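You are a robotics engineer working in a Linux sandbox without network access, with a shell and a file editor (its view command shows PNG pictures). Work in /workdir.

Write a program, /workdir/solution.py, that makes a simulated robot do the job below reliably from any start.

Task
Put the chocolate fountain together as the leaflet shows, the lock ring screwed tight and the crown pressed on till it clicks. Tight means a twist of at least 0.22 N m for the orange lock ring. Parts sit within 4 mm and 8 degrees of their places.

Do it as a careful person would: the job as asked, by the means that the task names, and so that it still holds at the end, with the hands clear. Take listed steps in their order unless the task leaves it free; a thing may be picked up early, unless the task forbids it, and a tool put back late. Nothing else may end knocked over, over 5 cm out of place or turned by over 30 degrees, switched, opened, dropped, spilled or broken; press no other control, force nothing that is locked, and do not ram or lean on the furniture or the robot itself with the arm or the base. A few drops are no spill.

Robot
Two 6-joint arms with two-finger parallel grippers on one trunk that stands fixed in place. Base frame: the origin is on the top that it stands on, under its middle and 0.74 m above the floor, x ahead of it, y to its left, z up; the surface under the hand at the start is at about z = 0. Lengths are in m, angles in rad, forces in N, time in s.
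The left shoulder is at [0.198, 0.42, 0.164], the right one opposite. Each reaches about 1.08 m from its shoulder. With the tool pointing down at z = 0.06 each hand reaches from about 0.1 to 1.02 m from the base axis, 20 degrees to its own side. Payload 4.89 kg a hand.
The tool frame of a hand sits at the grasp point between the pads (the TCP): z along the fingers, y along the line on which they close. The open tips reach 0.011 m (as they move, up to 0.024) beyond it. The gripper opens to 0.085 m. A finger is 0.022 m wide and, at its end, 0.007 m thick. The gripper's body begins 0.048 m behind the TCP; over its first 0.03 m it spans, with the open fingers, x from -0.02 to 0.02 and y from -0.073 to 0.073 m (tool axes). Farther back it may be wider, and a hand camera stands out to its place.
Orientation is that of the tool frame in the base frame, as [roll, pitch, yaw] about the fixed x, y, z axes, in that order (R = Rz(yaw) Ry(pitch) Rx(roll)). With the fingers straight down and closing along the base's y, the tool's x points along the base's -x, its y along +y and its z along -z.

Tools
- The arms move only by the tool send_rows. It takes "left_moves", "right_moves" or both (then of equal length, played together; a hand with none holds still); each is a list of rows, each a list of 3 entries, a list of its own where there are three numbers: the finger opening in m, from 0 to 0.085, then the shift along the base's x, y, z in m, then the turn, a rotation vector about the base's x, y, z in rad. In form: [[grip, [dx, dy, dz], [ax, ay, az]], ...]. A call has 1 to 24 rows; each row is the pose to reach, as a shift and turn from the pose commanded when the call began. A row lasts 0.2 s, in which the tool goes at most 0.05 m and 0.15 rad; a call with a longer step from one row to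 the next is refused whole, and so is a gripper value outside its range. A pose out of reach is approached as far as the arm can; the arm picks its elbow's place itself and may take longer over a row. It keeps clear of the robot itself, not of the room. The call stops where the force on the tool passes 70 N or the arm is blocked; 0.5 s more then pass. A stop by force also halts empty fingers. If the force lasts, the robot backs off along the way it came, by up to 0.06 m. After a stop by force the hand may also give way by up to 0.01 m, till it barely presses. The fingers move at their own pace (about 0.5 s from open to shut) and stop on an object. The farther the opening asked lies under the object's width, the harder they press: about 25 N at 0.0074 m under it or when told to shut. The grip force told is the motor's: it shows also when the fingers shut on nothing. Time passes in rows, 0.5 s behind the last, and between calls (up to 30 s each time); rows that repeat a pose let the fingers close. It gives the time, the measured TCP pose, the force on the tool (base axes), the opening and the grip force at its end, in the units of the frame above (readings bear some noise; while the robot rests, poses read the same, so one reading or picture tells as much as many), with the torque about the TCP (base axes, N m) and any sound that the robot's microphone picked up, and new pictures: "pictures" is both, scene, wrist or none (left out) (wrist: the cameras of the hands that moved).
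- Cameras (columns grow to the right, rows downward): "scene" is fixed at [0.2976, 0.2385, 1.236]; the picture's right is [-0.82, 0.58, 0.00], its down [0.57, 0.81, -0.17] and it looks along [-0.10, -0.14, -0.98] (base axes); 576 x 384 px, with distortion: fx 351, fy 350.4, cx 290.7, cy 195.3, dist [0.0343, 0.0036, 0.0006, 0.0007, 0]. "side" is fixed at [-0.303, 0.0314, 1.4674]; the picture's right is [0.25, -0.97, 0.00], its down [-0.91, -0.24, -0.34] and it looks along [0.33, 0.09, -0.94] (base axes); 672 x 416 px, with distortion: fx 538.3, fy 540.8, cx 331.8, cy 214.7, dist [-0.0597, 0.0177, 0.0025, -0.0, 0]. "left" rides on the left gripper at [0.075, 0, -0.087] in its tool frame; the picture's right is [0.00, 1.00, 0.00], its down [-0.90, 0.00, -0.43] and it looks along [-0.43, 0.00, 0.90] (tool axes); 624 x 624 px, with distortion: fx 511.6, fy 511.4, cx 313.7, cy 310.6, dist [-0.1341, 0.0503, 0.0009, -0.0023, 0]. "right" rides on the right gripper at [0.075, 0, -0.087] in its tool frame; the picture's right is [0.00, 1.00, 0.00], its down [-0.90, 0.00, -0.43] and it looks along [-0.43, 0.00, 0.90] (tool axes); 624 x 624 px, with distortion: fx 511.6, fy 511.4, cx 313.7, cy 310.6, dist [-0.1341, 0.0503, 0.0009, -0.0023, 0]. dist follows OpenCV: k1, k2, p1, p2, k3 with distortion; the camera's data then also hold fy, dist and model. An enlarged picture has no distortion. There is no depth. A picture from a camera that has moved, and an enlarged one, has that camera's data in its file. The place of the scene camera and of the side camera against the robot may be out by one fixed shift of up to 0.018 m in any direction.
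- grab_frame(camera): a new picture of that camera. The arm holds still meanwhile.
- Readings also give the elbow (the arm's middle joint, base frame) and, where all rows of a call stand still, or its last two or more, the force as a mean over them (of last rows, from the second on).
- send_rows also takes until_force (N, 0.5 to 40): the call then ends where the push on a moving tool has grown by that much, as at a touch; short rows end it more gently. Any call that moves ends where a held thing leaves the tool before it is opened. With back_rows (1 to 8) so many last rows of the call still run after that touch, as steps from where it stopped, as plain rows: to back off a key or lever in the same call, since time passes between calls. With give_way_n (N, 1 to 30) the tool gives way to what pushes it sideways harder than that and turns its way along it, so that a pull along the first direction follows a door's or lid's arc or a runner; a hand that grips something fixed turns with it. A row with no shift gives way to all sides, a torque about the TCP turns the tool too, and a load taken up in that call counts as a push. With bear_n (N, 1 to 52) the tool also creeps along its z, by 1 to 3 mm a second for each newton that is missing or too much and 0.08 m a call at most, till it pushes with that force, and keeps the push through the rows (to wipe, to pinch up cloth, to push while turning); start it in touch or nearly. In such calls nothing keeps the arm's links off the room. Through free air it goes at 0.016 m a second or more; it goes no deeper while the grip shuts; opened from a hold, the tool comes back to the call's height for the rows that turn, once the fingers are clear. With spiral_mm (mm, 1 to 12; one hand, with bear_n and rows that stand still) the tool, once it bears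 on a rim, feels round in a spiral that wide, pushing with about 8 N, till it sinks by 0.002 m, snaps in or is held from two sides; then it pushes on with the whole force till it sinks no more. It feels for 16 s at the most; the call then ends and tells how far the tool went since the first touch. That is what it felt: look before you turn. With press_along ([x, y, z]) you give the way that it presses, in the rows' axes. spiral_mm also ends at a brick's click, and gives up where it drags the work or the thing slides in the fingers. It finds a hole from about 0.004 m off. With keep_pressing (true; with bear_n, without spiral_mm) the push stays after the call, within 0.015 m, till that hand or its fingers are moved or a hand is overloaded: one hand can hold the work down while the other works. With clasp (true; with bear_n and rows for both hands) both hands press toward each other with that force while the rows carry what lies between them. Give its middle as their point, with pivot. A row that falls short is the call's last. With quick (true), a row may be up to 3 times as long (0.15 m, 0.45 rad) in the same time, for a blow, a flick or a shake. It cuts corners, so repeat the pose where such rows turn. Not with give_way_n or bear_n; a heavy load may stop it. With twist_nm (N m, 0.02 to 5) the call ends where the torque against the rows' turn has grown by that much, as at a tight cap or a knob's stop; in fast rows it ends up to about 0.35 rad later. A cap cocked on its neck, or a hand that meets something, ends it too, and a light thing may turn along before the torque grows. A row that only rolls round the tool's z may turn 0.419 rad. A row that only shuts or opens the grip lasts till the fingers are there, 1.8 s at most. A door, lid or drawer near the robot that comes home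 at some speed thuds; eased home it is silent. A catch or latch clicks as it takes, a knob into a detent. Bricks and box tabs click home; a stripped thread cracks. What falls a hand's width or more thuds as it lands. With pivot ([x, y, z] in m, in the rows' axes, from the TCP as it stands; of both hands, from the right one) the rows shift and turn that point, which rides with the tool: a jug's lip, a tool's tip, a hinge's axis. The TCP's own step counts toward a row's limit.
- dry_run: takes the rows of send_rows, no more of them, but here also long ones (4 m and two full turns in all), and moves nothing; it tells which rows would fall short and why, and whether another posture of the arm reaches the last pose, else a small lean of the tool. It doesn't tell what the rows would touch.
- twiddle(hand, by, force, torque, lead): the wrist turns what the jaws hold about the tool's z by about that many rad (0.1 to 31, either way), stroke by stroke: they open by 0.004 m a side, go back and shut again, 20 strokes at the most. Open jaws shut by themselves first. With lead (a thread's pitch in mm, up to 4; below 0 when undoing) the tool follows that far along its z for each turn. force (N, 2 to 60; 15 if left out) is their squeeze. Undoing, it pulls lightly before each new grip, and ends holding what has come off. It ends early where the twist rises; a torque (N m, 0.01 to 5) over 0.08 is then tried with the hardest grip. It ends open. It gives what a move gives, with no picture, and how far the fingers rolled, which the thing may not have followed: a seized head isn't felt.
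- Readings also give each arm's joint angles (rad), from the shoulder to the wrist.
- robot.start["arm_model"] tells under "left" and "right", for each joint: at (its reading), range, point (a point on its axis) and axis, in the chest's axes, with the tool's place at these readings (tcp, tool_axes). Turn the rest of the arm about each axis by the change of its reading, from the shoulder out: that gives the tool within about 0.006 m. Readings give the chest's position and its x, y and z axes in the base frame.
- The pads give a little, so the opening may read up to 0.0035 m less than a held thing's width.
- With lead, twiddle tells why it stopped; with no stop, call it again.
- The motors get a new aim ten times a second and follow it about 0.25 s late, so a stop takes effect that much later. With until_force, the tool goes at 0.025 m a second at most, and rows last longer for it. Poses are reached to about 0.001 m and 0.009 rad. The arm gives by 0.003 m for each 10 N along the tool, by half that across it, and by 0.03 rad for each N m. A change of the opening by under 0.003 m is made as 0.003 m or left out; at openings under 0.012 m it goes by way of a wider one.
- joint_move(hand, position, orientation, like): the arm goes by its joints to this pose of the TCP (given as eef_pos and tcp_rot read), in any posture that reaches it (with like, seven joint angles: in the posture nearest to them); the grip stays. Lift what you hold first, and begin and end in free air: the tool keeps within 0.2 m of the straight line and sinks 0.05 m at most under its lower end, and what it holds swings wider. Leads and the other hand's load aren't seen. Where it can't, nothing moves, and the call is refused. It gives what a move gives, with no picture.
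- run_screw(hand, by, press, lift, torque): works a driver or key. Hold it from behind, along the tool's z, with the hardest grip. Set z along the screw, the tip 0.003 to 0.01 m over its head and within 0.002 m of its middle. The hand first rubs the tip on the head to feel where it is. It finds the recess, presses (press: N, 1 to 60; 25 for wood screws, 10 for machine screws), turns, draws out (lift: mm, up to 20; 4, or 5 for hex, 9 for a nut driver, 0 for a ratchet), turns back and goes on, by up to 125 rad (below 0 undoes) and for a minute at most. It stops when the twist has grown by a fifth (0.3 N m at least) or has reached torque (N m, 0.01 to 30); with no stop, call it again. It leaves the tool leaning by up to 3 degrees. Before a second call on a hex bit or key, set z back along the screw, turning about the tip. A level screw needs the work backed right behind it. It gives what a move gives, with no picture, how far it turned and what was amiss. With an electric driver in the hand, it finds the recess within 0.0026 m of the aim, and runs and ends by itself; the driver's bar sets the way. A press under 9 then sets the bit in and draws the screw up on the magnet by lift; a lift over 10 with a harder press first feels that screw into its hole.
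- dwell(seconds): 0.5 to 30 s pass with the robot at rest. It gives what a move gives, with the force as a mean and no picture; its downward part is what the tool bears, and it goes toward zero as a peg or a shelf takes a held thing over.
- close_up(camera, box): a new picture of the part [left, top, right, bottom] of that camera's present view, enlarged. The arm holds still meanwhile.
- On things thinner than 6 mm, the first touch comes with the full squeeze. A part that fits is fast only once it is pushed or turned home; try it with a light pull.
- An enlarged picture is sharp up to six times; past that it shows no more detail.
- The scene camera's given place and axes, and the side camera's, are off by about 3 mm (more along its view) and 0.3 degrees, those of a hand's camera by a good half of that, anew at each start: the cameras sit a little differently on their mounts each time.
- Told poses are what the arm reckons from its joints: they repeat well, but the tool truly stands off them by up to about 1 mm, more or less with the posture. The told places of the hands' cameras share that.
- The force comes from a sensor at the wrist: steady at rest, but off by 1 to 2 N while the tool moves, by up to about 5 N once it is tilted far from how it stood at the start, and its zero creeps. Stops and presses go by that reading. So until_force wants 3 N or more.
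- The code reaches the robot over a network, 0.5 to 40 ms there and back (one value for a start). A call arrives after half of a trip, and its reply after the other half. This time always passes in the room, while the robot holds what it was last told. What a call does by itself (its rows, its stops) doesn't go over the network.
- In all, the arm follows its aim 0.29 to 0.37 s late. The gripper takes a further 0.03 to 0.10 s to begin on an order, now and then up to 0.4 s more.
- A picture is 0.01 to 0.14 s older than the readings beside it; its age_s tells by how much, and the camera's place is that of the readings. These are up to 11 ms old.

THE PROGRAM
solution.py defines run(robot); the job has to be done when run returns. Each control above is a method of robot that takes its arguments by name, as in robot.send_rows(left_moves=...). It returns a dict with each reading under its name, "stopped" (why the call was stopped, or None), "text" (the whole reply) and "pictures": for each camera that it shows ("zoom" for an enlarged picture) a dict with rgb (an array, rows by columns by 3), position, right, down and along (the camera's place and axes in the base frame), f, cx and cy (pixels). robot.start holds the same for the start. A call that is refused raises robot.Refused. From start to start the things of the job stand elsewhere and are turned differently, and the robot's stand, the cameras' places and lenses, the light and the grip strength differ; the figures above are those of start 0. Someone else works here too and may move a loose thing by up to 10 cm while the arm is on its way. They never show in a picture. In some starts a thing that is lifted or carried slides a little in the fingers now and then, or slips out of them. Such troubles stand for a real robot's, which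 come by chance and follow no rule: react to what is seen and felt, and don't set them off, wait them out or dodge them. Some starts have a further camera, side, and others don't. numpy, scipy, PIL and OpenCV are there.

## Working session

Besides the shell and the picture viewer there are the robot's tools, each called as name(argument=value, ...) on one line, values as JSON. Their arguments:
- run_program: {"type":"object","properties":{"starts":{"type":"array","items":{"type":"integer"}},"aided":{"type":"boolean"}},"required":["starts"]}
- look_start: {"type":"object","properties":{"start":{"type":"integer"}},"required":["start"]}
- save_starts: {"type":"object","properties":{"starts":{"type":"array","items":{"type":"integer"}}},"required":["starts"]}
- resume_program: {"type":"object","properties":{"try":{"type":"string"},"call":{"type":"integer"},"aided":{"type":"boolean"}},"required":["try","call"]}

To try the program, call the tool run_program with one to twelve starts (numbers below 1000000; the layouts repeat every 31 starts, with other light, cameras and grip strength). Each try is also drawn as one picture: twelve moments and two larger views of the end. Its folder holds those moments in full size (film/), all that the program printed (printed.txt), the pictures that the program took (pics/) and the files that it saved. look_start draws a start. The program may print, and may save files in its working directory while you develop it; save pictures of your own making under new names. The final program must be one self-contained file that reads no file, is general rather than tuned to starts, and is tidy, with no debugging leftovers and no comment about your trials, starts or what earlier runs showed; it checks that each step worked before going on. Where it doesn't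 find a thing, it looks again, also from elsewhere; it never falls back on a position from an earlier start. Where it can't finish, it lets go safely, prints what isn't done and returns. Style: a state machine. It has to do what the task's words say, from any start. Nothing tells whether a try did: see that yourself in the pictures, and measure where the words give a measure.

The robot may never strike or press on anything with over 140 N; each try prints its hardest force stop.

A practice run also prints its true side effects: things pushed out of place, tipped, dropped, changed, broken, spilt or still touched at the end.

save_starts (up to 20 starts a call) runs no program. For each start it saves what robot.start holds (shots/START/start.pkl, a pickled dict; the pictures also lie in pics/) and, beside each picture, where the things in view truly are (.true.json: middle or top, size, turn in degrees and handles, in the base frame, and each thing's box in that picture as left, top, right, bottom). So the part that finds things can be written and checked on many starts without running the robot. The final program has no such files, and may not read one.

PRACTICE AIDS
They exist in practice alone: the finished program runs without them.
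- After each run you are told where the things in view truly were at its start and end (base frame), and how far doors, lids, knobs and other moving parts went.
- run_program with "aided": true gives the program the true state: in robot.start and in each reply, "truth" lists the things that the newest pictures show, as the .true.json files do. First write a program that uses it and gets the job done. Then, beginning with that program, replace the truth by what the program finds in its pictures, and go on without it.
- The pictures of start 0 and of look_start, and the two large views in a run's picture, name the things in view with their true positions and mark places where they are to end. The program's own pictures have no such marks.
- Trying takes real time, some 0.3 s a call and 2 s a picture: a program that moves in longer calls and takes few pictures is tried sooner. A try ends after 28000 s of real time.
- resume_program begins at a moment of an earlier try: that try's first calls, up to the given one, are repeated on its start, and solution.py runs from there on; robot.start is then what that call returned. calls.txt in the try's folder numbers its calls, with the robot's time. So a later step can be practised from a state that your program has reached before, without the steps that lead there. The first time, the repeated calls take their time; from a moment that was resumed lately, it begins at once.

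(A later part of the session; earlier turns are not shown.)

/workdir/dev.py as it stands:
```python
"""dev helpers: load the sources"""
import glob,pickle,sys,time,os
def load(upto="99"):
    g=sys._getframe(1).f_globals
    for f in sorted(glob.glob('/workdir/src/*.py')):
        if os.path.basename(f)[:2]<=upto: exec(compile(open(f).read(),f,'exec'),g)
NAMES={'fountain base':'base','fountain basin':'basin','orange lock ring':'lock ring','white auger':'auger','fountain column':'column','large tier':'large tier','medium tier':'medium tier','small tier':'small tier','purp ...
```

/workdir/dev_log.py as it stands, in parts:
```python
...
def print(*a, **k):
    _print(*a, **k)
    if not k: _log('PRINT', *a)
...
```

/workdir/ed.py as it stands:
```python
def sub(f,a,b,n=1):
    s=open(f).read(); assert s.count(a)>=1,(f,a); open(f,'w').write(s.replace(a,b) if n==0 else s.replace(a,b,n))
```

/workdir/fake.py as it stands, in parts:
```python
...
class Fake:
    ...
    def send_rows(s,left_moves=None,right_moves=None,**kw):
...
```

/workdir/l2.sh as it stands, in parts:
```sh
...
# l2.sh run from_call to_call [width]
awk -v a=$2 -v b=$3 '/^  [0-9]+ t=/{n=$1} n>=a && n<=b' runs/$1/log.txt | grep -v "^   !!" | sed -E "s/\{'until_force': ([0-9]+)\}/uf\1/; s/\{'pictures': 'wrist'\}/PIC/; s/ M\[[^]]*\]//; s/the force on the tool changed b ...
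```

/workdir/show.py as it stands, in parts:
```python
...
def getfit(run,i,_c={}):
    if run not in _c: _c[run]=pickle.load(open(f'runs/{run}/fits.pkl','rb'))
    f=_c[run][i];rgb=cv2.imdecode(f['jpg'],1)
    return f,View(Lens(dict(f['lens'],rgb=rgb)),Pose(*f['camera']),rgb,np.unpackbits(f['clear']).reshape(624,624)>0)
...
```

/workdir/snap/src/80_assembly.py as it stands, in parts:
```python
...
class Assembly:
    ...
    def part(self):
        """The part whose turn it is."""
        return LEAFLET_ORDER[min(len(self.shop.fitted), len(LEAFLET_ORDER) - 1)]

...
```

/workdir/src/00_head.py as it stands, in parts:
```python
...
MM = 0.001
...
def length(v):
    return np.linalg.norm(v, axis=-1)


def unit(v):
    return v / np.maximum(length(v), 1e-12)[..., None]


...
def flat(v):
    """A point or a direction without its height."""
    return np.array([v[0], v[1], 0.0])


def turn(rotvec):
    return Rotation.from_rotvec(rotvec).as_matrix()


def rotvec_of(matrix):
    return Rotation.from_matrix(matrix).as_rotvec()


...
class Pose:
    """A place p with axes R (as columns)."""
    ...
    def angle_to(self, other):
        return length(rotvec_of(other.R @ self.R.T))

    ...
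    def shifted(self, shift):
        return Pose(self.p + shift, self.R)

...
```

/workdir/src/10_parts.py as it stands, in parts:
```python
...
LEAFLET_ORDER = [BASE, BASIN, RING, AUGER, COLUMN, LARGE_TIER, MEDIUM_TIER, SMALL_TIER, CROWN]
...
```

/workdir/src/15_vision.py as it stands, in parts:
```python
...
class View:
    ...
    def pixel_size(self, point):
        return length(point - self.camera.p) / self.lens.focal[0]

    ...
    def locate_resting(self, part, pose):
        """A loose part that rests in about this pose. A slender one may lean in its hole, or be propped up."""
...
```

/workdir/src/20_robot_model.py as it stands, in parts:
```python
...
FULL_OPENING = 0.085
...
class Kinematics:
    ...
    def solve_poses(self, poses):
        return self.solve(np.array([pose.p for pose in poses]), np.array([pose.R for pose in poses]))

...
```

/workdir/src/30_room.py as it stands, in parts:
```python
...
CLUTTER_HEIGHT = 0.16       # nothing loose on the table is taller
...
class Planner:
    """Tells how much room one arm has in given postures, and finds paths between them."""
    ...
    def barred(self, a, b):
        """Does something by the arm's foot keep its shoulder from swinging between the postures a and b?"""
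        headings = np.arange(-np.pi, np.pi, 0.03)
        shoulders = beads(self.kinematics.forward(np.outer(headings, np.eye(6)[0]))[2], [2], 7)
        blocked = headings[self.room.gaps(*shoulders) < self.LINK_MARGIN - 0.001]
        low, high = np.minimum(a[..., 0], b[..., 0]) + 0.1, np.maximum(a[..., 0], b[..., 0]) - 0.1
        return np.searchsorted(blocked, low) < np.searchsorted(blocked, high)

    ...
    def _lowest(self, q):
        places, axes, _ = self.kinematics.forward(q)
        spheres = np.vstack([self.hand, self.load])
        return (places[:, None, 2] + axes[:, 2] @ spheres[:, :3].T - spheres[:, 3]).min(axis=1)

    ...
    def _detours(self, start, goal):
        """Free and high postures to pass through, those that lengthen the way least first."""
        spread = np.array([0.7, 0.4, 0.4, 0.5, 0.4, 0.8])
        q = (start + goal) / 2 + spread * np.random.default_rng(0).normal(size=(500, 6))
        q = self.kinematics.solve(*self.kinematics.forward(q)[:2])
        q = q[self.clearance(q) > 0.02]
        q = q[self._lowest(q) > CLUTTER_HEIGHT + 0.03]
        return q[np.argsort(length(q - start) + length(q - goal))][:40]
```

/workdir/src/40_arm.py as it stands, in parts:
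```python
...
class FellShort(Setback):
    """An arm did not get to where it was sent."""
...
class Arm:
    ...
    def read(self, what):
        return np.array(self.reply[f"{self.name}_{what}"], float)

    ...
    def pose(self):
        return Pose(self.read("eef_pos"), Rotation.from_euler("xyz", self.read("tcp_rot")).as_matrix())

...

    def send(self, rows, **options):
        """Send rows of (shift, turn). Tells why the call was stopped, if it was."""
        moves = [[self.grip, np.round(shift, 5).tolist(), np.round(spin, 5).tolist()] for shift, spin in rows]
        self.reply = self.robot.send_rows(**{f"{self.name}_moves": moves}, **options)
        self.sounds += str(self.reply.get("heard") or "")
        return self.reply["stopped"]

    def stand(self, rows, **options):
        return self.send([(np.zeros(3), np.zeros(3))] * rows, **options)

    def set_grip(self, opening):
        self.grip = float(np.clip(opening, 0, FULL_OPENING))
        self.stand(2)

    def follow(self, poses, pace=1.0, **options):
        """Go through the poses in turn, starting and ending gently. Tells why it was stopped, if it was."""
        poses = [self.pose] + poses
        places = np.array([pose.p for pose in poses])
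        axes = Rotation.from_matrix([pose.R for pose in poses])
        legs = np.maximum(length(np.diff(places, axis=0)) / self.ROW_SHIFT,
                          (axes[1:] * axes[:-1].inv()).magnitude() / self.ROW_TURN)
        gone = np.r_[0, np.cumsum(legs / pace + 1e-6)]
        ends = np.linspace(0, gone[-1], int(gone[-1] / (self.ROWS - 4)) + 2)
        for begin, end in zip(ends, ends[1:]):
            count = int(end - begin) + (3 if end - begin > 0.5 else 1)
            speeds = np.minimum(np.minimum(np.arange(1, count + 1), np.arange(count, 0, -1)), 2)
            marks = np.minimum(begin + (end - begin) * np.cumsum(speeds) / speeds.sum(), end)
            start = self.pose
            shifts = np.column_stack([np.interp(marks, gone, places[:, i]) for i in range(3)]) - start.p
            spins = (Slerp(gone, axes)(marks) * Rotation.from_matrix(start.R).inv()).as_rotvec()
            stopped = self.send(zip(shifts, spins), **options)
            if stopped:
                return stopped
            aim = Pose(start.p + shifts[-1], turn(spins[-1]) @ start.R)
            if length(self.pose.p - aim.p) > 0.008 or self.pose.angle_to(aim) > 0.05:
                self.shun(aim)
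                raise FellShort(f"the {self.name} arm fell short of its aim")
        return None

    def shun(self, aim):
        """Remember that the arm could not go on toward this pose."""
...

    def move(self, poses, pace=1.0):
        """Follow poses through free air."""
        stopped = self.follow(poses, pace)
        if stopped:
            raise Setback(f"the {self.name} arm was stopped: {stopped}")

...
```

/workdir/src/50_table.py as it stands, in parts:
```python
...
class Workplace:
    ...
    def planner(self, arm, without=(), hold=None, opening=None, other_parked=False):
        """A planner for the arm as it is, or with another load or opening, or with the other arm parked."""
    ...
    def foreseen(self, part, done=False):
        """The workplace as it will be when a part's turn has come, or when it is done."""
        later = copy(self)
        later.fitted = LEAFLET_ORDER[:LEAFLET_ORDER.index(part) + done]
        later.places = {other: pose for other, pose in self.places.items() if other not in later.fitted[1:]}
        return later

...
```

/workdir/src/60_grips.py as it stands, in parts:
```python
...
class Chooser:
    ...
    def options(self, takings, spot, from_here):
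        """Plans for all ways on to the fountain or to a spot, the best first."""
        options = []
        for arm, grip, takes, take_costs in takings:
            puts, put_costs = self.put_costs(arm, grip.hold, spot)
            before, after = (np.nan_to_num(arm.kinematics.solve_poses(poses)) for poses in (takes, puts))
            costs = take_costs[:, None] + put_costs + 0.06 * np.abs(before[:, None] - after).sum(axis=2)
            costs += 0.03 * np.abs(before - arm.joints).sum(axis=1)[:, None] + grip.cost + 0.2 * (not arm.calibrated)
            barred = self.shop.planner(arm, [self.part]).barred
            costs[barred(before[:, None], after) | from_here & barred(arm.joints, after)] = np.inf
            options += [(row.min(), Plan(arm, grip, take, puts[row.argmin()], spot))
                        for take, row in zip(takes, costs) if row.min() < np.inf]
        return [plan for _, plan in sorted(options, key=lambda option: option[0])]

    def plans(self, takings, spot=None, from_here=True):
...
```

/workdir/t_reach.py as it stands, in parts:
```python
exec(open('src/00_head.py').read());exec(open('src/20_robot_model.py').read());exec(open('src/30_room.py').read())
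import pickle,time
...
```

View /workdir/runs/027_start339/film.png

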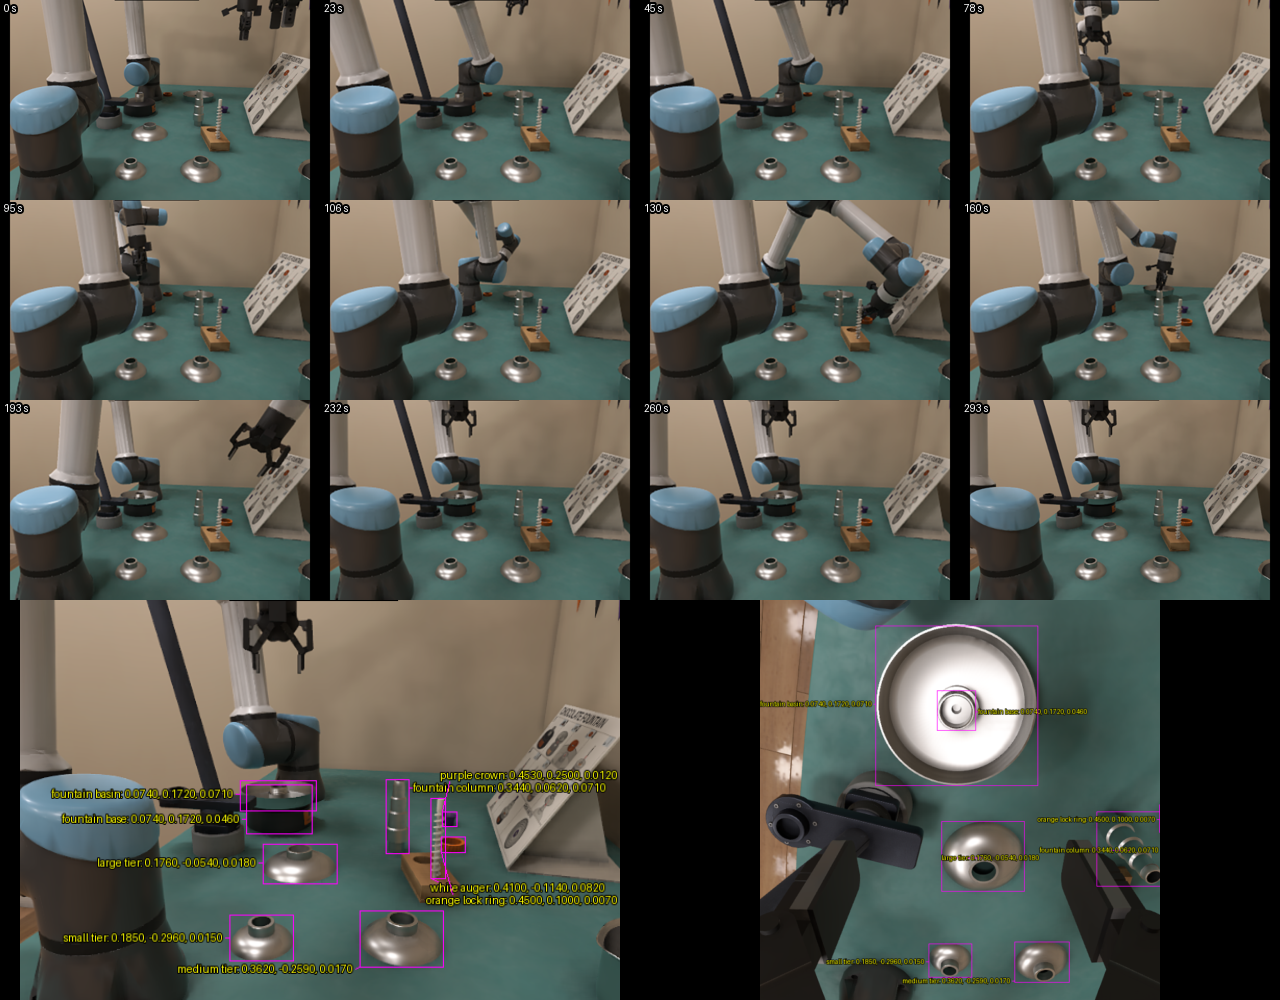

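```bash
cd /workdir && python3 - <<'EOF'
from ed import sub
s=open('src/40_arm.py').read()
a=s.index('    def send(self, rows');b=s.index('    def move(self, poses')
s=s[:a]+'''    def send(self, rows, **options):
        """Send a row for each of these tool poses. Tells why the call was stopped, if it was."""
        start = self.pose
        moves = [[self.grip, np.round(row.p - start.p, 5).tolist(), np.round(rotvec_of(row.R @ start.R.T), 5).tolist()]
                 for row in rows]
        self.reply = self.robot.send_rows(**{f"{self.name}_moves": moves}, **options)
        self.sounds += str(self.reply.get("heard") or "")
        return self.reply["stopped"]

    def stand(self, rows, **options):
        return self.send([self.pose] * rows, **options)

    def set_grip(self, opening):
        self.grip = float(np.clip(opening, 0, FULL_OPENING))
        self.stand(2)

    def calls_along(self, poses, pace):
        """The rows of each call on the way through the poses. Each call starts and ends gently."""
        poses = [self.pose] + poses
        places = np.array([pose.p for pose in poses])
        axes = Rotation.from_matrix([pose.R for pose in poses])
        legs = np.maximum(length(np.diff(places, axis=0)) / self.ROW_SHIFT,
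                          (axes[1:] * axes[:-1].inv()).magnitude() / self.ROW_TURN)
        gone = np.r_[0, np.cumsum(legs / pace + 1e-6)]
        ends = np.linspace(0, gone[-1], int(gone[-1] / (self.ROWS - 4)) + 2)
        for begin, end in zip(ends, ends[1:]):
            count = int(end - begin) + (3 if end - begin > 0.5 else 1)
            speeds = np.minimum(np.minimum(np.arange(1, count + 1), np.arange(count, 0, -1)), 2)
            marks = np.minimum(begin + (end - begin) * np.cumsum(speeds) / speeds.sum(), end)
            spots = np.column_stack([np.interp(marks, gone, places[:, i]) for i in range(3)])
            yield [Pose(*row) for row in zip(spots, Slerp(gone, axes)(marks).as_matrix())]

    def follow(self, poses, pace=1.0, **options):
        """Go through the poses in turn. Tells why it was stopped, if it was."""
        way = [self.pose]
        for rows in self.calls_along(poses, pace):
            stopped = self.send(rows, **options)
            if stopped:
                return stopped
            way += rows
            if length(self.pose.p - rows[-1].p) > 0.008 or self.pose.angle_to(rows[-1]) > 0.05:
                self.retreat(way)
                raise FellShort(f"the {self.name} arm fell short of its aim")
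        return None

    def retreat(self, way):
        """Remember where on its way the arm could not go on, and go back a little."""
        here = np.argmin([length(pose.p - self.pose.p) + 0.3 * pose.angle_to(self.pose) for pose in way])
        onward = np.nan_to_num(self.kinematics.solve_poses(way[:here + 4][-1:])[0] - self.joints)
        self.shunned.append(self.joints + Planner.SHUN * unit(onward))
        for rows in self.calls_along(way[max(here - 2, 0):here + 1][::-1], 0.5):
            self.send(rows)

'''+s[b:]
open('src/40_arm.py','w').write(s)
sub('src/30_room.py','q = q[self._lowest(q) > CLUTTER_HEIGHT + 0.03]','q = q[self._lowest(q) > CLUTTER_HEIGHT + 0.015]')
sub('src/60_grips.py','''            costs[barred(before[:, None], after) | from_here & barred(arm.joints, after)] = np.inf
''','''            costs[barred(before[:, None], after) | from_here & barred(arm.joints, after)] = np.inf
            if spot is None:
                traps = self.shop.foreseen(self.part, done=True).planner(arm).barred(after, self.shop.berths[arm])
                costs[:, traps] = np.inf
''')
EOF
OMP_NUM_THREADS=1 python3 t_plan.py 29 10; grep -E "^== approach" runs/020_start29/log.txt | cut -c1-140;  awk '/^== grasp small/{c++} c>=1' runs/027_start333/log.txt | sed -E "s/ M\[[^]]*\]//; s/\{'pictures': 'wrist'\}/PIC/; s/\{'until_force': ([0-9]+)\}/uf\1/; s/ call=[0-9]+ cpu=[0-9]+//; s/ +/ /g; s/ F\[[^]]*\]//; s/leaflet .*//" | grep -vE "^ [0-9]+ t=.*g0.[0-9] *$" | cut -c1-190 | head -90
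```

```text
10 | loc l-28 via [0.4  0.15] | bas l-18 | loc l -9 | aug l +9 | col l+20 | lar l-37 | med l -9 | sma r -9 b-5 | cro r -9 b-5 25s 
29 | loc l-42 via [0.45 0.  ] | loc l -9 via [0.45 0.  ] | bas r-28 | loc r -9 | aug r+20 | col r+20 | lar r-37 | med r-28 | sma r+20 | cro r+20 42s 
== approach lock ring t=79.7 call=21 cpu=23 left tilt -37 gap 0.012 at [0.153 0.515 0.025] spot [0.45 0.05 0.  ]
== approach basin t=116.1 call=38 cpu=33 left tilt -9 gap 0.012 at [0.332 0.456 0.031] spot None
== approach lock ring t=194.9 call=66 cpu=36 right tilt -18 gap 0.012 at [0.454 0.048 0.025] spot None
== approach auger t=316.8 call=97 cpu=40 left tilt 9 gap 0.012 at [ 0.415 -0.12   0.165] spot None
== approach column t=362.7 call=116 cpu=44 right tilt 20 gap 0.012 at [0.343 0.058 0.144] spot None
== approach large tier t=415.8 call=139 cpu=48 left tilt -37 gap 0.012 at [ 0.183 -0.061  0.048] spot None
== approach medium tier t=454.6 call=157 cpu=51 left tilt -9 gap 0.012 at [ 0.367 -0.264  0.045] spot None
== approach small tier t=511.3 call=179 cpu=53 right tilt -28 gap 0.012 at [ 0.191 -0.294  0.044] spot None
== approach crown t=551.2 call=196 cpu=56 right tilt -9 gap 0.012 at [0.454 0.248 0.027] spot None
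== grasp small tier t=477.2 
 162 t=478.6 r2 [0,[0.0,0.0,0.0]] -> [258.8,-253.4,42.3] [3.14,-0.159,-2.88] w0.0332 g37.7 
 163 t=480.4 r7 [0,[0.0,0.0,35.0]] -> [258.6,-253.5,76.9] [3.14,-0.155,-2.88] w0.0 g30.2 stopped in row 7 (right hand): the held thing left the tool; the commanded pose is now the measured o
PRINT small tier: the right arm was stopped: stopped in row 7 (right hand): the held thing left the tool; the commanded pose is now the measured one
== recover small tier t=480.4 
== search small tier t=484.0 
 fit#55 locate_resting small tier e=0.83 c=0.82 d=0.29 p=[ 256.6 -257.4 0. ] moved=[ 0.5 -0.1 0. ] lean=0.0 
 places {'crown': [465, 233, 0], 'base': [283, 127, 0], 'small tier': [257, -257, 0]} 
== choose small tier t=493.1 
== approach small tier t=493.1 right tilt -9 gap 0.012 at [ 0.26 -0.259 0.043] spot None
 fit#56 locate_resting small tier e=0.84 c=0.81 d=0.21 p=[ 256.8 -257.9 0. ] moved=[ 0.2 -0.5 0. ] lean=0.0 
== reach small tier t=497.7 
 fit#57 locate_resting small tier e=0.83 c=0.74 d=0.14 p=[ 256.9 -258.4 -0. ] moved=[ 0.1 -0.5 -0.1] lean=0.0 
== grasp small tier t=502.9 
 175 t=504.5 r2 [0,[0.0,0.0,0.0]] -> [259.8,-260.4,43.0] [-3.138,-0.157,2.616] w0.0332 g37.7 
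 176 t=506.6 r7 [0,[0.0,0.0,35.0]] -> [259.6,-260.0,78.0] [-3.14,-0.157,2.616] w0.0332 g37.9 
 177 t=508.4 r5 [0,[0.2,-0.4,50.0]] -> [259.9,-260.3,127.6] [-3.14,-0.157,2.616] w0.0 g30.5 stopped in row 5 (right hand): the held thing left the tool; the commanded pose is now the measure
PRINT small tier: the right arm was stopped: stopped in row 5 (right hand): the held thing left the tool; the commanded pose is now the measured one
== recover small tier t=508.4 
== search small tier t=512.0 
 fit#58 locate_resting small tier e=0.38 c=0.78 d=0.36 p=[ 258.5 -255.5 -0. ] moved=[ 4. 2.4 -0. ] lean=0.0 
 fit#59 locate_resting small tier e=0.33 c=0.39 d=0.39 p=[418.1 -3.3 -0. ] moved=[-7.2 -0.3 -0. ] lean=0.0 
 places {'crown': [465, 233, 0], 'base': [283, 127, 0]} 
PRINT small tier: can't find the small tier
== recover small tier t=575.5 
== search small tier t=577.0 
 fit#60 locate_resting small tier e=0.30 c=0.69 d=0.40 p=[ 253.8 -262.9 -0. ] moved=[-2.9 -4.4 -0. ] lean=0.0 
 fit#61 locate_resting small tier e=0.47 c=0.40 d=0.35 p=[424.2 -3.3 0. ] moved=[ 0.3 -0.1 0. ] lean=0.0 
 places {'crown': [465, 233, 0], 'base': [283, 127, 0]} 
PRINT small tier: can't find the small tier
== recover small tier t=631.9 
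== search small tier t=633.4 
 fit#62 locate_resting small tier e=0.86 c=0.81 d=0.29 p=[ 255.7 -258.6 -0. ] moved=[ 1.3 -0. -0. ] lean=0.0 
 places {'crown': [465, 233, 0], 'base': [283, 127, 0], 'small tier': [256, -259, 0]} 
== choose small tier t=640.2 
== approach small tier t=649.5 right tilt -9 gap 0.012 at [ 0.259 -0.26 0.043] spot None
 fit#63 locate_resting small tier e=0.85 c=0.79 d=0.21 p=[ 255.6 -259. 0. ] moved=[-0.1 -0.5 0. ] lean=0.0 
== reach small tier t=652.8 
 fit#64 locate_resting small tier e=0.83 c=0.73 d=0.14 p=[ 255.7 -259.2 -0.1] moved=[ 0.1 -0.2 -0.1] lean=0.0 
== grasp small tier t=658.0 
 242 t=659.7 r2 [0,[0.0,0.0,0.0]] -> [258.2,-260.8,42.8] [-3.141,-0.155,2.62] w0.0332 g37.9 
 243 t=661.8 r7 [0,[0.0,0.0,35.0]] -> [258.2,-261.0,77.6] [3.142,-0.162,2.618] w0.0332 g37.6 
 244 t=663.5 r5 [0,[0.0,0.2,50.2]] -> [258.3,-260.5,128.1] [3.14,-0.154,2.62] w0.0332 g38.1 
== carry small tier t=663.5 
 245 t=667.7 r16 [0,[75.7,400.9,148.8]] -> [334.0,139.9,276.3] [-3.136,-0.157,-2.887] w0.0332 g37.8 
== align small tier t=667.7 
 246 t=668.6 r1 [0,[0.0,0.0,0.0]] PIC -> [334.1,139.7,276.5] [-3.136,-0.157,-2.887] w0.0332 g37.3 
 fit#65 measure_hold small tier e=0.84 c=0.50 d=0.21 p=[331.3 138.2 234.1] moved=[ 0.1 -0.5 0.5] lean=0.2 
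 fit#66 match_fountain fountain e=0.83 c=0.45 d=0.23 p=[283. 126.3 0. ] moved=[ 0.3 -0.3 0. ] lean=0.0 
== insert small tier t=668.6 
 247 t=671.2 r7 [0,[-48.2,-12.0,-12.1]] -> [285.9,128.6,264.4] [3.142,-0.162,-2.885] w0.0332 g37.6 
 248 t=674.9 r15 [0,[0.0,-0.9,-48.0]] uf5 -> [285.9,127.4,216.6] [3.14,-0.15,-2.885] w0.0332 g37.5 
 249 t=677.2 r8 [0,[0.0,0.3,-6.4]] uf4 -> [286.3,127.5,211.7] [-3.141,-0.162,-2.885] w0.0332 g37.5 
== inspect small tier t=680.4 
 fit#67 match_fountain fountain e=0.81 c=0.85 d=0.32 p=[283.3 126.5 0. ] moved=[0.3 0.2 0. ] lean=0.0 
 fit#68 measure_fitted small tier e=0.78 c=0.68 d=0.49 p=[283.2 126.3 169.5] moved=[0.1 0. 0.5] lean=0.4 
PRINT small tier: fitted, +0.5 mm and 0.4 degrees off its seat
== choose small tier t=684.0 
== approach crown t=684.0 right tilt -9 gap 0.012 at [0.468 0.232 0.027] spot None
 fit#69 locate_resting crown e=0.77 c=0.97 d=0.24 p=[462. 236. -0.] moved=[-2.8 3.3 -0. ] lean=0.0 
== reach crown t=691.1 
 fit#70 locate_resting crown e=0.95 c=0.98 d=0.37 p=[461.6 235.8 -0. ] moved=[-0.4 -0.2 -0. ] lean=0.0 
== grasp crown t=696.4 
 259 t=698.0 r2 [0,[0.0,0.0,0.0]] -> [465.4,235.0,27.2] [-3.14,-0.156,2.885] w0.0412 g37.7 
 260 t=700.1 r7 [0,[0.0,0.0,35.0]] -> [465.2,234.9,62.0] [-3.14,-0.156,2.885] w0.0412 g38.1 
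 261 t=701.8 r5 [0,[0.2,0.1,50.2]] -> [465.5,235.0,112.3] [-3.14,-0.156,2.885] w0.0412 g37.7 
== carry crown t=701.8 
 262 t=704.7 r10 [0,[-149.4,-117.3,148.9]] -> [316.0,117.9,260.7] [3.141,-0.161,2.878] w0.0412 g36.9 
== align crown t=704.7 
 263 t=705.6 r1 [0,[0.0,0.0,0.0]] PIC -> [316.4,117.8,260.7] [-3.14,-0.161,2.878] w0.0412 g37.7 
 fit#71 measure_hold crown e=0.74 c=0.97 d=0.44 p=[312.4 118.3 233.6] moved=[-0.1 -0.5 0.1] lean=1.4 
 fit#72 match_fountain fountain e=0.68 c=0.45 d=0.19 p=[282.9 126.5 -0.1] moved=[-0.4 0. -0.1] lean=0.0 
== insert crown t=705.6 
 264 t=708.0 r6 [0,[-29.8,7.6,-11.5]] -> [286.4,125.4,249.4] [3.114,-0.155,2.883] w0.0412 g37.6 
 265 t=709.9 r6 [0,[0.2,-0.0,-13.2]] uf5 -> [286.6,125.4,236.6] [3.124,-0.157,2.881] w0.0412 g37.9 
 266 t=712.6 r10 [0,[0.0,-0.0,-8.4]] uf12 -> [286.7,125.5,231.1] [3.119,-0.156,2.883] w0.0412 g38.3 {'heard': 'snap'}
== inspect crown t=716.2 
 fit#73 match_fountain fountain e=0.76 c=0.67 d=0.35 p=[283. 127.2 0.1] moved=[0.1 0.7 0.1] lean=0.0 
 fit#74 measure_fitted crown e=0.79 c=0.87 d=0.57 p=[282.6 126.7 204.5] moved=[-0.3 0.3 0.5] lean=0.4 
PRINT crown: fitted, +0.5 mm and 0.4 degrees off its seat
== choose crown t=720.4 
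== finish crown t=720.4 
 fit#75 match_fountain fountain e=0.80 c=0.59 d=0.26 p=[282.8 127. 0.2] moved=[-0.3 -0.2 0.2] lean=0.0 
PRINT The fountain is put together.
== end t=730.6 calls=274 cpu=98
```

```bash
cd /workdir && python3 show.py 027_start333:58 027_start333:60 027_start333:62 027_start333:59 2>&1 | tail -3
```

```text
(no output)
```

View /workdir/m.png

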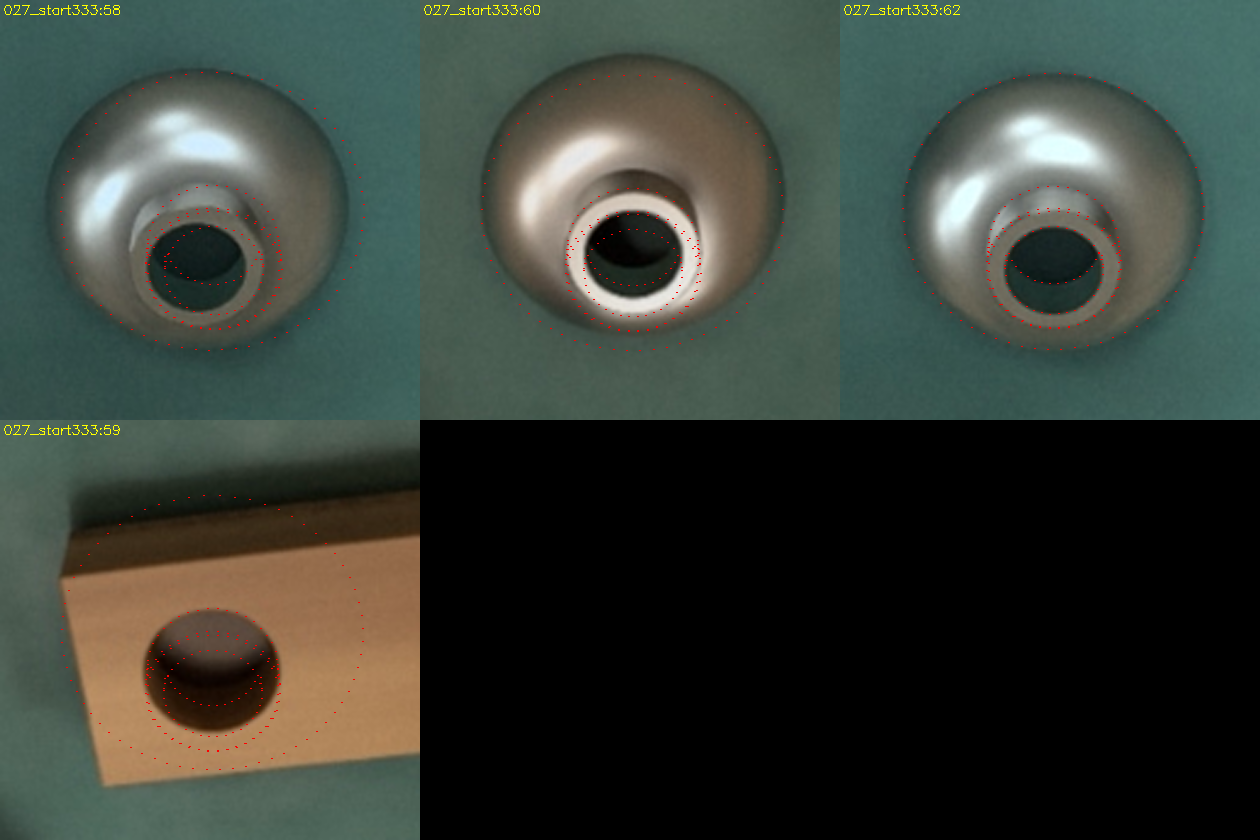

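```bash
cd /workdir && cat t_fit.py; cat show.py | head -30; grep -h "locate_resting" runs/027_*/log.txt | awk '{for(i=1;i<=NF;i++) if($i~/^e=/){e=substr($i,3); if(e<0.6) print}}' | cut -c1-120
```

```text
"""re-run measure_fitted on logged pictures"""
from show import *
load('70')
P={p.name:p for p in LEAFLET_ORDER}
class A: pass
for r in sorted(sum((glob.glob(f'runs/{p}*') for p in sys.argv[1:]),[])):
    r=r[5:]
    if not os.path.exists(f'runs/{r}/fits.pkl'): continue
    F=pickle.load(open(f'runs/{r}/fits.pkl','rb'));line=r
    for i in [i for i,f in enumerate(F) if f['who']=='measure_fitted']:
        f,v=getfit(r,i);part=P[f['name']];s=A();b=flat(f['first'][0]);s.places={BASE:Pose(b)};s.fitted=LEAFLET_ORDER[:LEAFLET_ORDER.index(part)]
        try: m=measure_fitted(s,v,part)
        except Setback as e: line+=f' | {e}';continue
        err=(m.pose.outward(part.solid.height/2*UP)-f['truth']['centre'])*1000 if f['truth'] else np.zeros(3)+99
        if m.edges<.65 or np.abs(err).max()>1.6 or length(s.places[BASE].p-b)>.0015: line+=f"\n   {i} {part.name} e={m.edges:.2f} c={m.colour:.2f} {err.round(1)} lean {np.degrees(m.pose.lean):.1f}/{f['truth'] and f['truth']['tilt']} shift {((s.places[BASE].p-b)*1000).round(1)[:2]}"
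    print(line)
"""show.py run:idx ... -> m.png overlays of logged fits"""
from dev import *;load('60')
def getfit(run,i,_c={}):
    if run not in _c: _c[run]=pickle.load(open(f'runs/{run}/fits.pkl','rb'))
    f=_c[run][i];rgb=cv2.imdecode(f['jpg'],1)
    return f,View(Lens(dict(f['lens'],rgb=rgb)),Pose(*f['camera']),rgb,np.unpackbits(f['clear']).reshape(624,624)>0)
def draw(v,solid,pose,size=420,crop=True,label=''):
    im=v.rgb.copy();im[~v.clear]=im[~v.clear]*[.7,.7,1.]
    px=v.project(v._outline(solid,pose,4)[0]);ok=px[(px>0).all(1)&(px<624).all(1)]
    if crop and len(ok):
        c=(ok.max(0)+ok.min(0))/2;r=int(min(312,np.ptp(ok,axis=0).max()/2+25));x0,y0=np.clip(c-r,0,624-2*r).astype(int)
    else: r=312;x0=y0=0
    k=size/(2*r);im=cv2.resize(im[y0:y0+2*r,x0:x0+2*r],(size,size),interpolation=cv2.INTER_CUBIC)
    for p in (px-[x0,y0]+.5)*k-.5:
        if 0<=p[0]<size-1 and 0<=p[1]<size-1: im[int(p[1]+.5),int(p[0]+.5):int(p[0]+2.5)]=(255,0,0)
    cv2.putText(im,label,(3,14),0,.45,(255,255,0));return im
def sheet(ims,n=3):
    while len(ims)%n and len(ims)>n: ims.append(0*ims[0])
    cv2.imwrite('m.png',np.vstack([np.hstack(ims[i:i+n]) for i in range(0,len(ims),n)])[...,::-1])
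if __name__=='__main__':
    ims=[]
    for a in sys.argv[1:]:
        run,i=a.split(':');f,v=getfit(run,int(i.rstrip('f')));ims.append(draw(v,Solid(f['profiles']),Pose(*f['pose']),crop=i[-1]!='f',label=a))
    sheet(ims)
   fit#56 locate_resting small tier e=0.08 c=-0.10 d=0.29 p=[ 276.3 -324.    -0. ] moved=[11.1  3.4 -0.1] lean=0.0 
   fit#3 locate_resting column e=0.36 c=0.53 d=0.36 p=[ 575.6 -437.8   25.5] moved=[ 3.1 10.7 13.4] lean=95.4 
   fit#64 locate_resting crown e=0.10 c=0.00 d=1.00 p=[138. 270.   0.] moved=[-10.6   7.1  -0. ] lean=0.0 
   fit#47 locate_resting small tier e=0.31 c=0.73 d=0.26 p=[ 119.1 -254.5   -0. ] moved=[ 1.8  5.6 -0. ] lean=0.0 
   fit#59 locate_resting crown e=0.40 c=0.31 d=0.39 p=[485.8 179.3  -0. ] moved=[-8. -4. -0.] lean=0.0 
   fit#60 locate_resting crown e=0.32 c=0.27 d=0.45 p=[485.5 182.4  15.6] moved=[2.1 1.1 0. ] lean=79.4 
   fit#61 locate_resting crown e=0.30 c=0.45 d=0.49 p=[475.5 173.4  15.6] moved=[-9.4 -4.  -0. ] lean=79.4 
   fit#62 locate_resting crown e=0.41 c=0.56 d=0.49 p=[484.  163.2  15.6] moved=[ -3.8 -11.3  -0. ] lean=79.4 
   fit#63 locate_resting crown e=0.34 c=0.58 d=0.48 p=[479.9 165.7  15.6] moved=[-11.8  -7.2  -0. ] lean=79.4 
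   fit#64 locate_resting crown e=0.45 c=0.43 d=0.57 p=[488.7 169.6  15.6] moved=[-7.1 -3.3 -0. ] lean=79.4 
   fit#65 locate_resting crown e=0.34 c=0.42 d=0.58 p=[499.6 174.1  15.6] moved=[-0.  -0.4 -0. ] lean=79.4 
   fit#66 locate_resting crown e=0.37 c=0.58 d=0.46 p=[502.  176.3  15.6] moved=[-0.6 -1.1 -0. ] lean=79.4 
   fit#67 locate_resting crown e=0.40 c=0.30 d=0.51 p=[515.  183.3  15.6] moved=[10.9  2.1  0. ] lean=79.4 
   fit#68 locate_resting crown e=0.39 c=0.58 d=0.41 p=[502.7 185.5  15.6] moved=[-1.4  0.1 -0. ] lean=79.4 
   fit#69 locate_resting crown e=0.49 c=0.67 d=0.40 p=[502.2 188.   15.6] moved=[-0.4 -1.2 -0. ] lean=79.4 
   fit#70 locate_resting crown e=0.42 c=0.58 d=0.43 p=[501.  188.1  15.6] moved=[ 1.4 -4.   0. ] lean=79.4 
   fit#71 locate_resting crown e=0.31 c=0.62 d=0.45 p=[494.4 192.8  15.6] moved=[-1.4 -0.9 -0. ] lean=79.4 
   fit#72 locate_resting crown e=0.37 c=0.64 d=0.45 p=[488.3 193.7  15.6] moved=[-3.3  0.  -0. ] lean=79.4 
   fit#73 locate_resting crown e=0.37 c=0.40 d=0.65 p=[481.  186.6  15.6] moved=[-6.8 -5.5 -0. ] lean=79.4 
   fit#74 locate_resting crown e=0.46 c=0.55 d=0.54 p=[472.5 186.6  15.6] moved=[-12.4  -2.6   0. ] lean=79.4 
   fit#75 locate_resting crown e=0.46 c=0.48 d=0.53 p=[472.4 187.   15.6] moved=[-10.9   1.6  -0. ] lean=79.4 
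   fit#80 locate_resting crown e=0.44 c=0.23 d=0.38 p=[394.4 135.8  -0. ] moved=[ 5.3  8.8 -0. ] lean=0.0 
   fit#81 locate_resting crown e=0.49 c=0.38 d=0.41 p=[379.2 127.7  15.6] moved=[ 0.5  2.8 -0. ] lean=79.4 
   fit#82 locate_resting crown e=0.45 c=0.26 d=0.40 p=[383.1 122.   15.6] moved=[ 2.8  0.9 -0. ] lean=79.4 
   fit#83 locate_resting crown e=0.51 c=0.35 d=0.39 p=[384.4 120.4  15.6] moved=[ 1.1  2.2 -0. ] lean=79.4 
   fit#84 locate_resting crown e=0.49 c=0.35 d=0.41 p=[389.5 118.3  15.6] moved=[ 2.4  1.7 -0. ] lean=79.4 
   fit#85 locate_resting crown e=0.49 c=0.38 d=0.42 p=[392.7 118.9  15.6] moved=[ 1.4  2.3 -0. ] lean=79.4 
   fit#86 locate_resting crown e=0.46 c=0.28 d=0.42 p=[394.8 120.   15.6] moved=[-0.3  1.9 -0. ] lean=79.4 
   fit#87 locate_resting crown e=0.46 c=0.24 d=0.48 p=[398.6 123.6  15.6] moved=[ 0.6  2.6 -0. ] lean=79.4 
   fit#88 locate_resting crown e=0.45 c=0.05 d=0.60 p=[403.1 126.7  15.6] moved=[ 3.5  1.8 -0. ] lean=79.4 
   fit#89 locate_resting crown e=0.40 c=0.54 d=0.47 p=[407.1 142.7  15.6] moved=[ 7.5 13.6 -0. ] lean=79.4 
   fit#90 locate_resting crown e=0.41 c=-0.04 d=0.45 p=[398.  133.1  15.6] moved=[-0.   0.3 -0. ] lean=79.4 
   fit#91 locate_resting crown e=0.37 c=0.07 d=0.44 p=[394.4 135.   15.6] moved=[-0.6 -0.8  0. ] lean=79.4 
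   fit#92 locate_resting crown e=0.42 c=0.00 d=0.43 p=[389.7 136.8  15.6] moved=[-1.5 -0.6  0. ] lean=79.4 
   fit#93 locate_resting crown e=0.47 c=0.53 d=0.45 p=[390.1 151.3  15.6] moved=[ 3. 14. -0.] lean=79.4 
   fit#94 locate_resting crown e=0.52 c=0.17 d=0.60 p=[383.5 132.3  15.6] moved=[ 0.2 -3.5  0. ] lean=79.4 
   fit#95 locate_resting crown e=0.53 c=0.17 d=0.60 p=[383.4 132.2  15.6] moved=[ 3.1 -0.7  0. ] lean=79.4 
   fit#96 locate_resting crown e=0.48 c=0.40 d=0.48 p=[383.9 139.2  15.6] moved=[ 5.1 10.1 -0. ] lean=79.4 
   fit#13 locate_resting lock ring e=0.01 c=0.00 d=0.58 p=[376.6 471.9   0. ] moved=[  7.4 -10.1  -0. ] lean=0.0 
   fit#58 locate_resting small tier e=0.38 c=0.78 d=0.36 p=[ 258.5 -255.5   -0. ] moved=[ 4.   2.4 -0. ] lean=0.0 
   fit#59 locate_resting small tier e=0.33 c=0.39 d=0.39 p=[418.1  -3.3  -0. ] moved=[-7.2 -0.3 -0. ] lean=0.0 
   fit#60 locate_resting small tier e=0.30 c=0.69 d=0.40 p=[ 253.8 -262.9   -0. ] moved=[-2.9 -4.4 -0. ] lean=0.0 
   fit#61 locate_resting small tier e=0.47 c=0.40 d=0.35 p=[424.2  -3.3   0. ] moved=[ 0.3 -0.1  0. ] lean=0.0 
   fit#41 locate_resting medium tier e=0.07 c=-0.10 d=0.26 p=[ 437.8 -240.9    0. ] moved=[-7.8  3.2  0.1] lean=0.0 
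```

```bash
cd /workdir && cat > t_loc.py <<'EOF'
"""locate_resting on logged close views from disturbed guesses: how often does it lock on wrongly"""
from show import *
from multiprocessing import Pool
cv2.setNumThreads(1)
P={p.name:p for p in LEAFLET_ORDER}
def one(r):
    F=pickle.load(open(f'runs/{r}/fits.pkl','rb'));out=[];rng=np.random.default_rng(1)
    for i,f in enumerate(F):
        if f['who']!='locate_resting' or not Pose(*f['first']).stands: continue
        f,v=getfit(r,i);part=P[f['name']];t0=time.process_time()
        ms=[v.locate_resting(part,Pose(*f['first']).shifted(flat(rng.uniform(-4,4,3))*MM)) for _ in range(4)]
        best=max(ms,key=merit_of)
        if best.merit>1.0: out+=[(r,i,part.name,v.pixel_size(best.pose.p)*1e3,m.edges,m.merit,length(m.pose.p-best.pose.p)*1e3,(time.process_time()-t0)/4) for m in ms]
    return out
if __name__=='__main__':
    runs=[r for p in sys.argv[1:] for r in sorted(os.listdir('runs')) if r.startswith(p)]
    R=sum(Pool(2).map(one,runs,1),[])
    for n in P:
        r=[x for x in R if x[2]==n]
        if r: print(n,len(r),'cpu %.2f'%np.mean([x[7] for x in r]),'wrong',[f'{x[0][9:]}:{x[1]} px{x[3]:.2f} e{x[4]:.2f} m{x[5]:.2f} d{x[6]:.1f}' for x in r if x[6]>1.5][:12])
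EOF
OMP_NUM_THREADS=1 timeout 570 python3 t_loc.py 027 022_start15 022_start17
```

```text
base 16 cpu 0.04 wrong []
basin 136 cpu 0.07 wrong []
lock ring 140 cpu 0.02 wrong []
auger 164 cpu 0.21 wrong ['328:0 px0.77 e0.78 m1.25 d7.6', '328:0 px0.77 e0.76 m1.24 d7.7', '328:0 px0.77 e0.78 m1.25 d7.6', '330:1 px0.77 e0.73 m1.12 d7.6', '330:1 px0.77 e0.74 m1.12 d7.6', '330:1 px0.77 e0.80 m1.18 d5.9', '331:0 px0.77 e0.80 m1.30 d8.5', '331:0 px0.77 e0.82 m1.32 d8.6', '332:1 px0.77 e0.80 m1.30 d7.4', '338:0 px0.77 e0.75 m1.25 d8.4', '338:0 px0.77 e0.75 m1.25 d8.4', '338:0 px0.77 e0.75 m1.25 d8.4']
column 108 cpu 0.09 wrong []
large tier 132 cpu 0.04 wrong []
medium tier 144 cpu 0.04 wrong ['330:40 px0.47 e0.43 m0.91 d2.3', '331:43 px0.30 e0.30 m0.57 d4.9', '335:40 px0.46 e0.44 m0.92 d2.2']
small tier 160 cpu 0.03 wrong ['329:47 px0.47 e0.35 m0.71 d4.7', '329:47 px0.47 e0.33 m0.69 d4.2', '329:48 px0.47 e0.34 m0.71 d4.4', '333:55 px0.67 e0.39 m0.78 d4.0', '333:55 px0.67 e0.42 m0.81 d4.6', '335:50 px0.47 e0.39 m0.73 d3.8']
crown 144 cpu 0.02 wrong []
```

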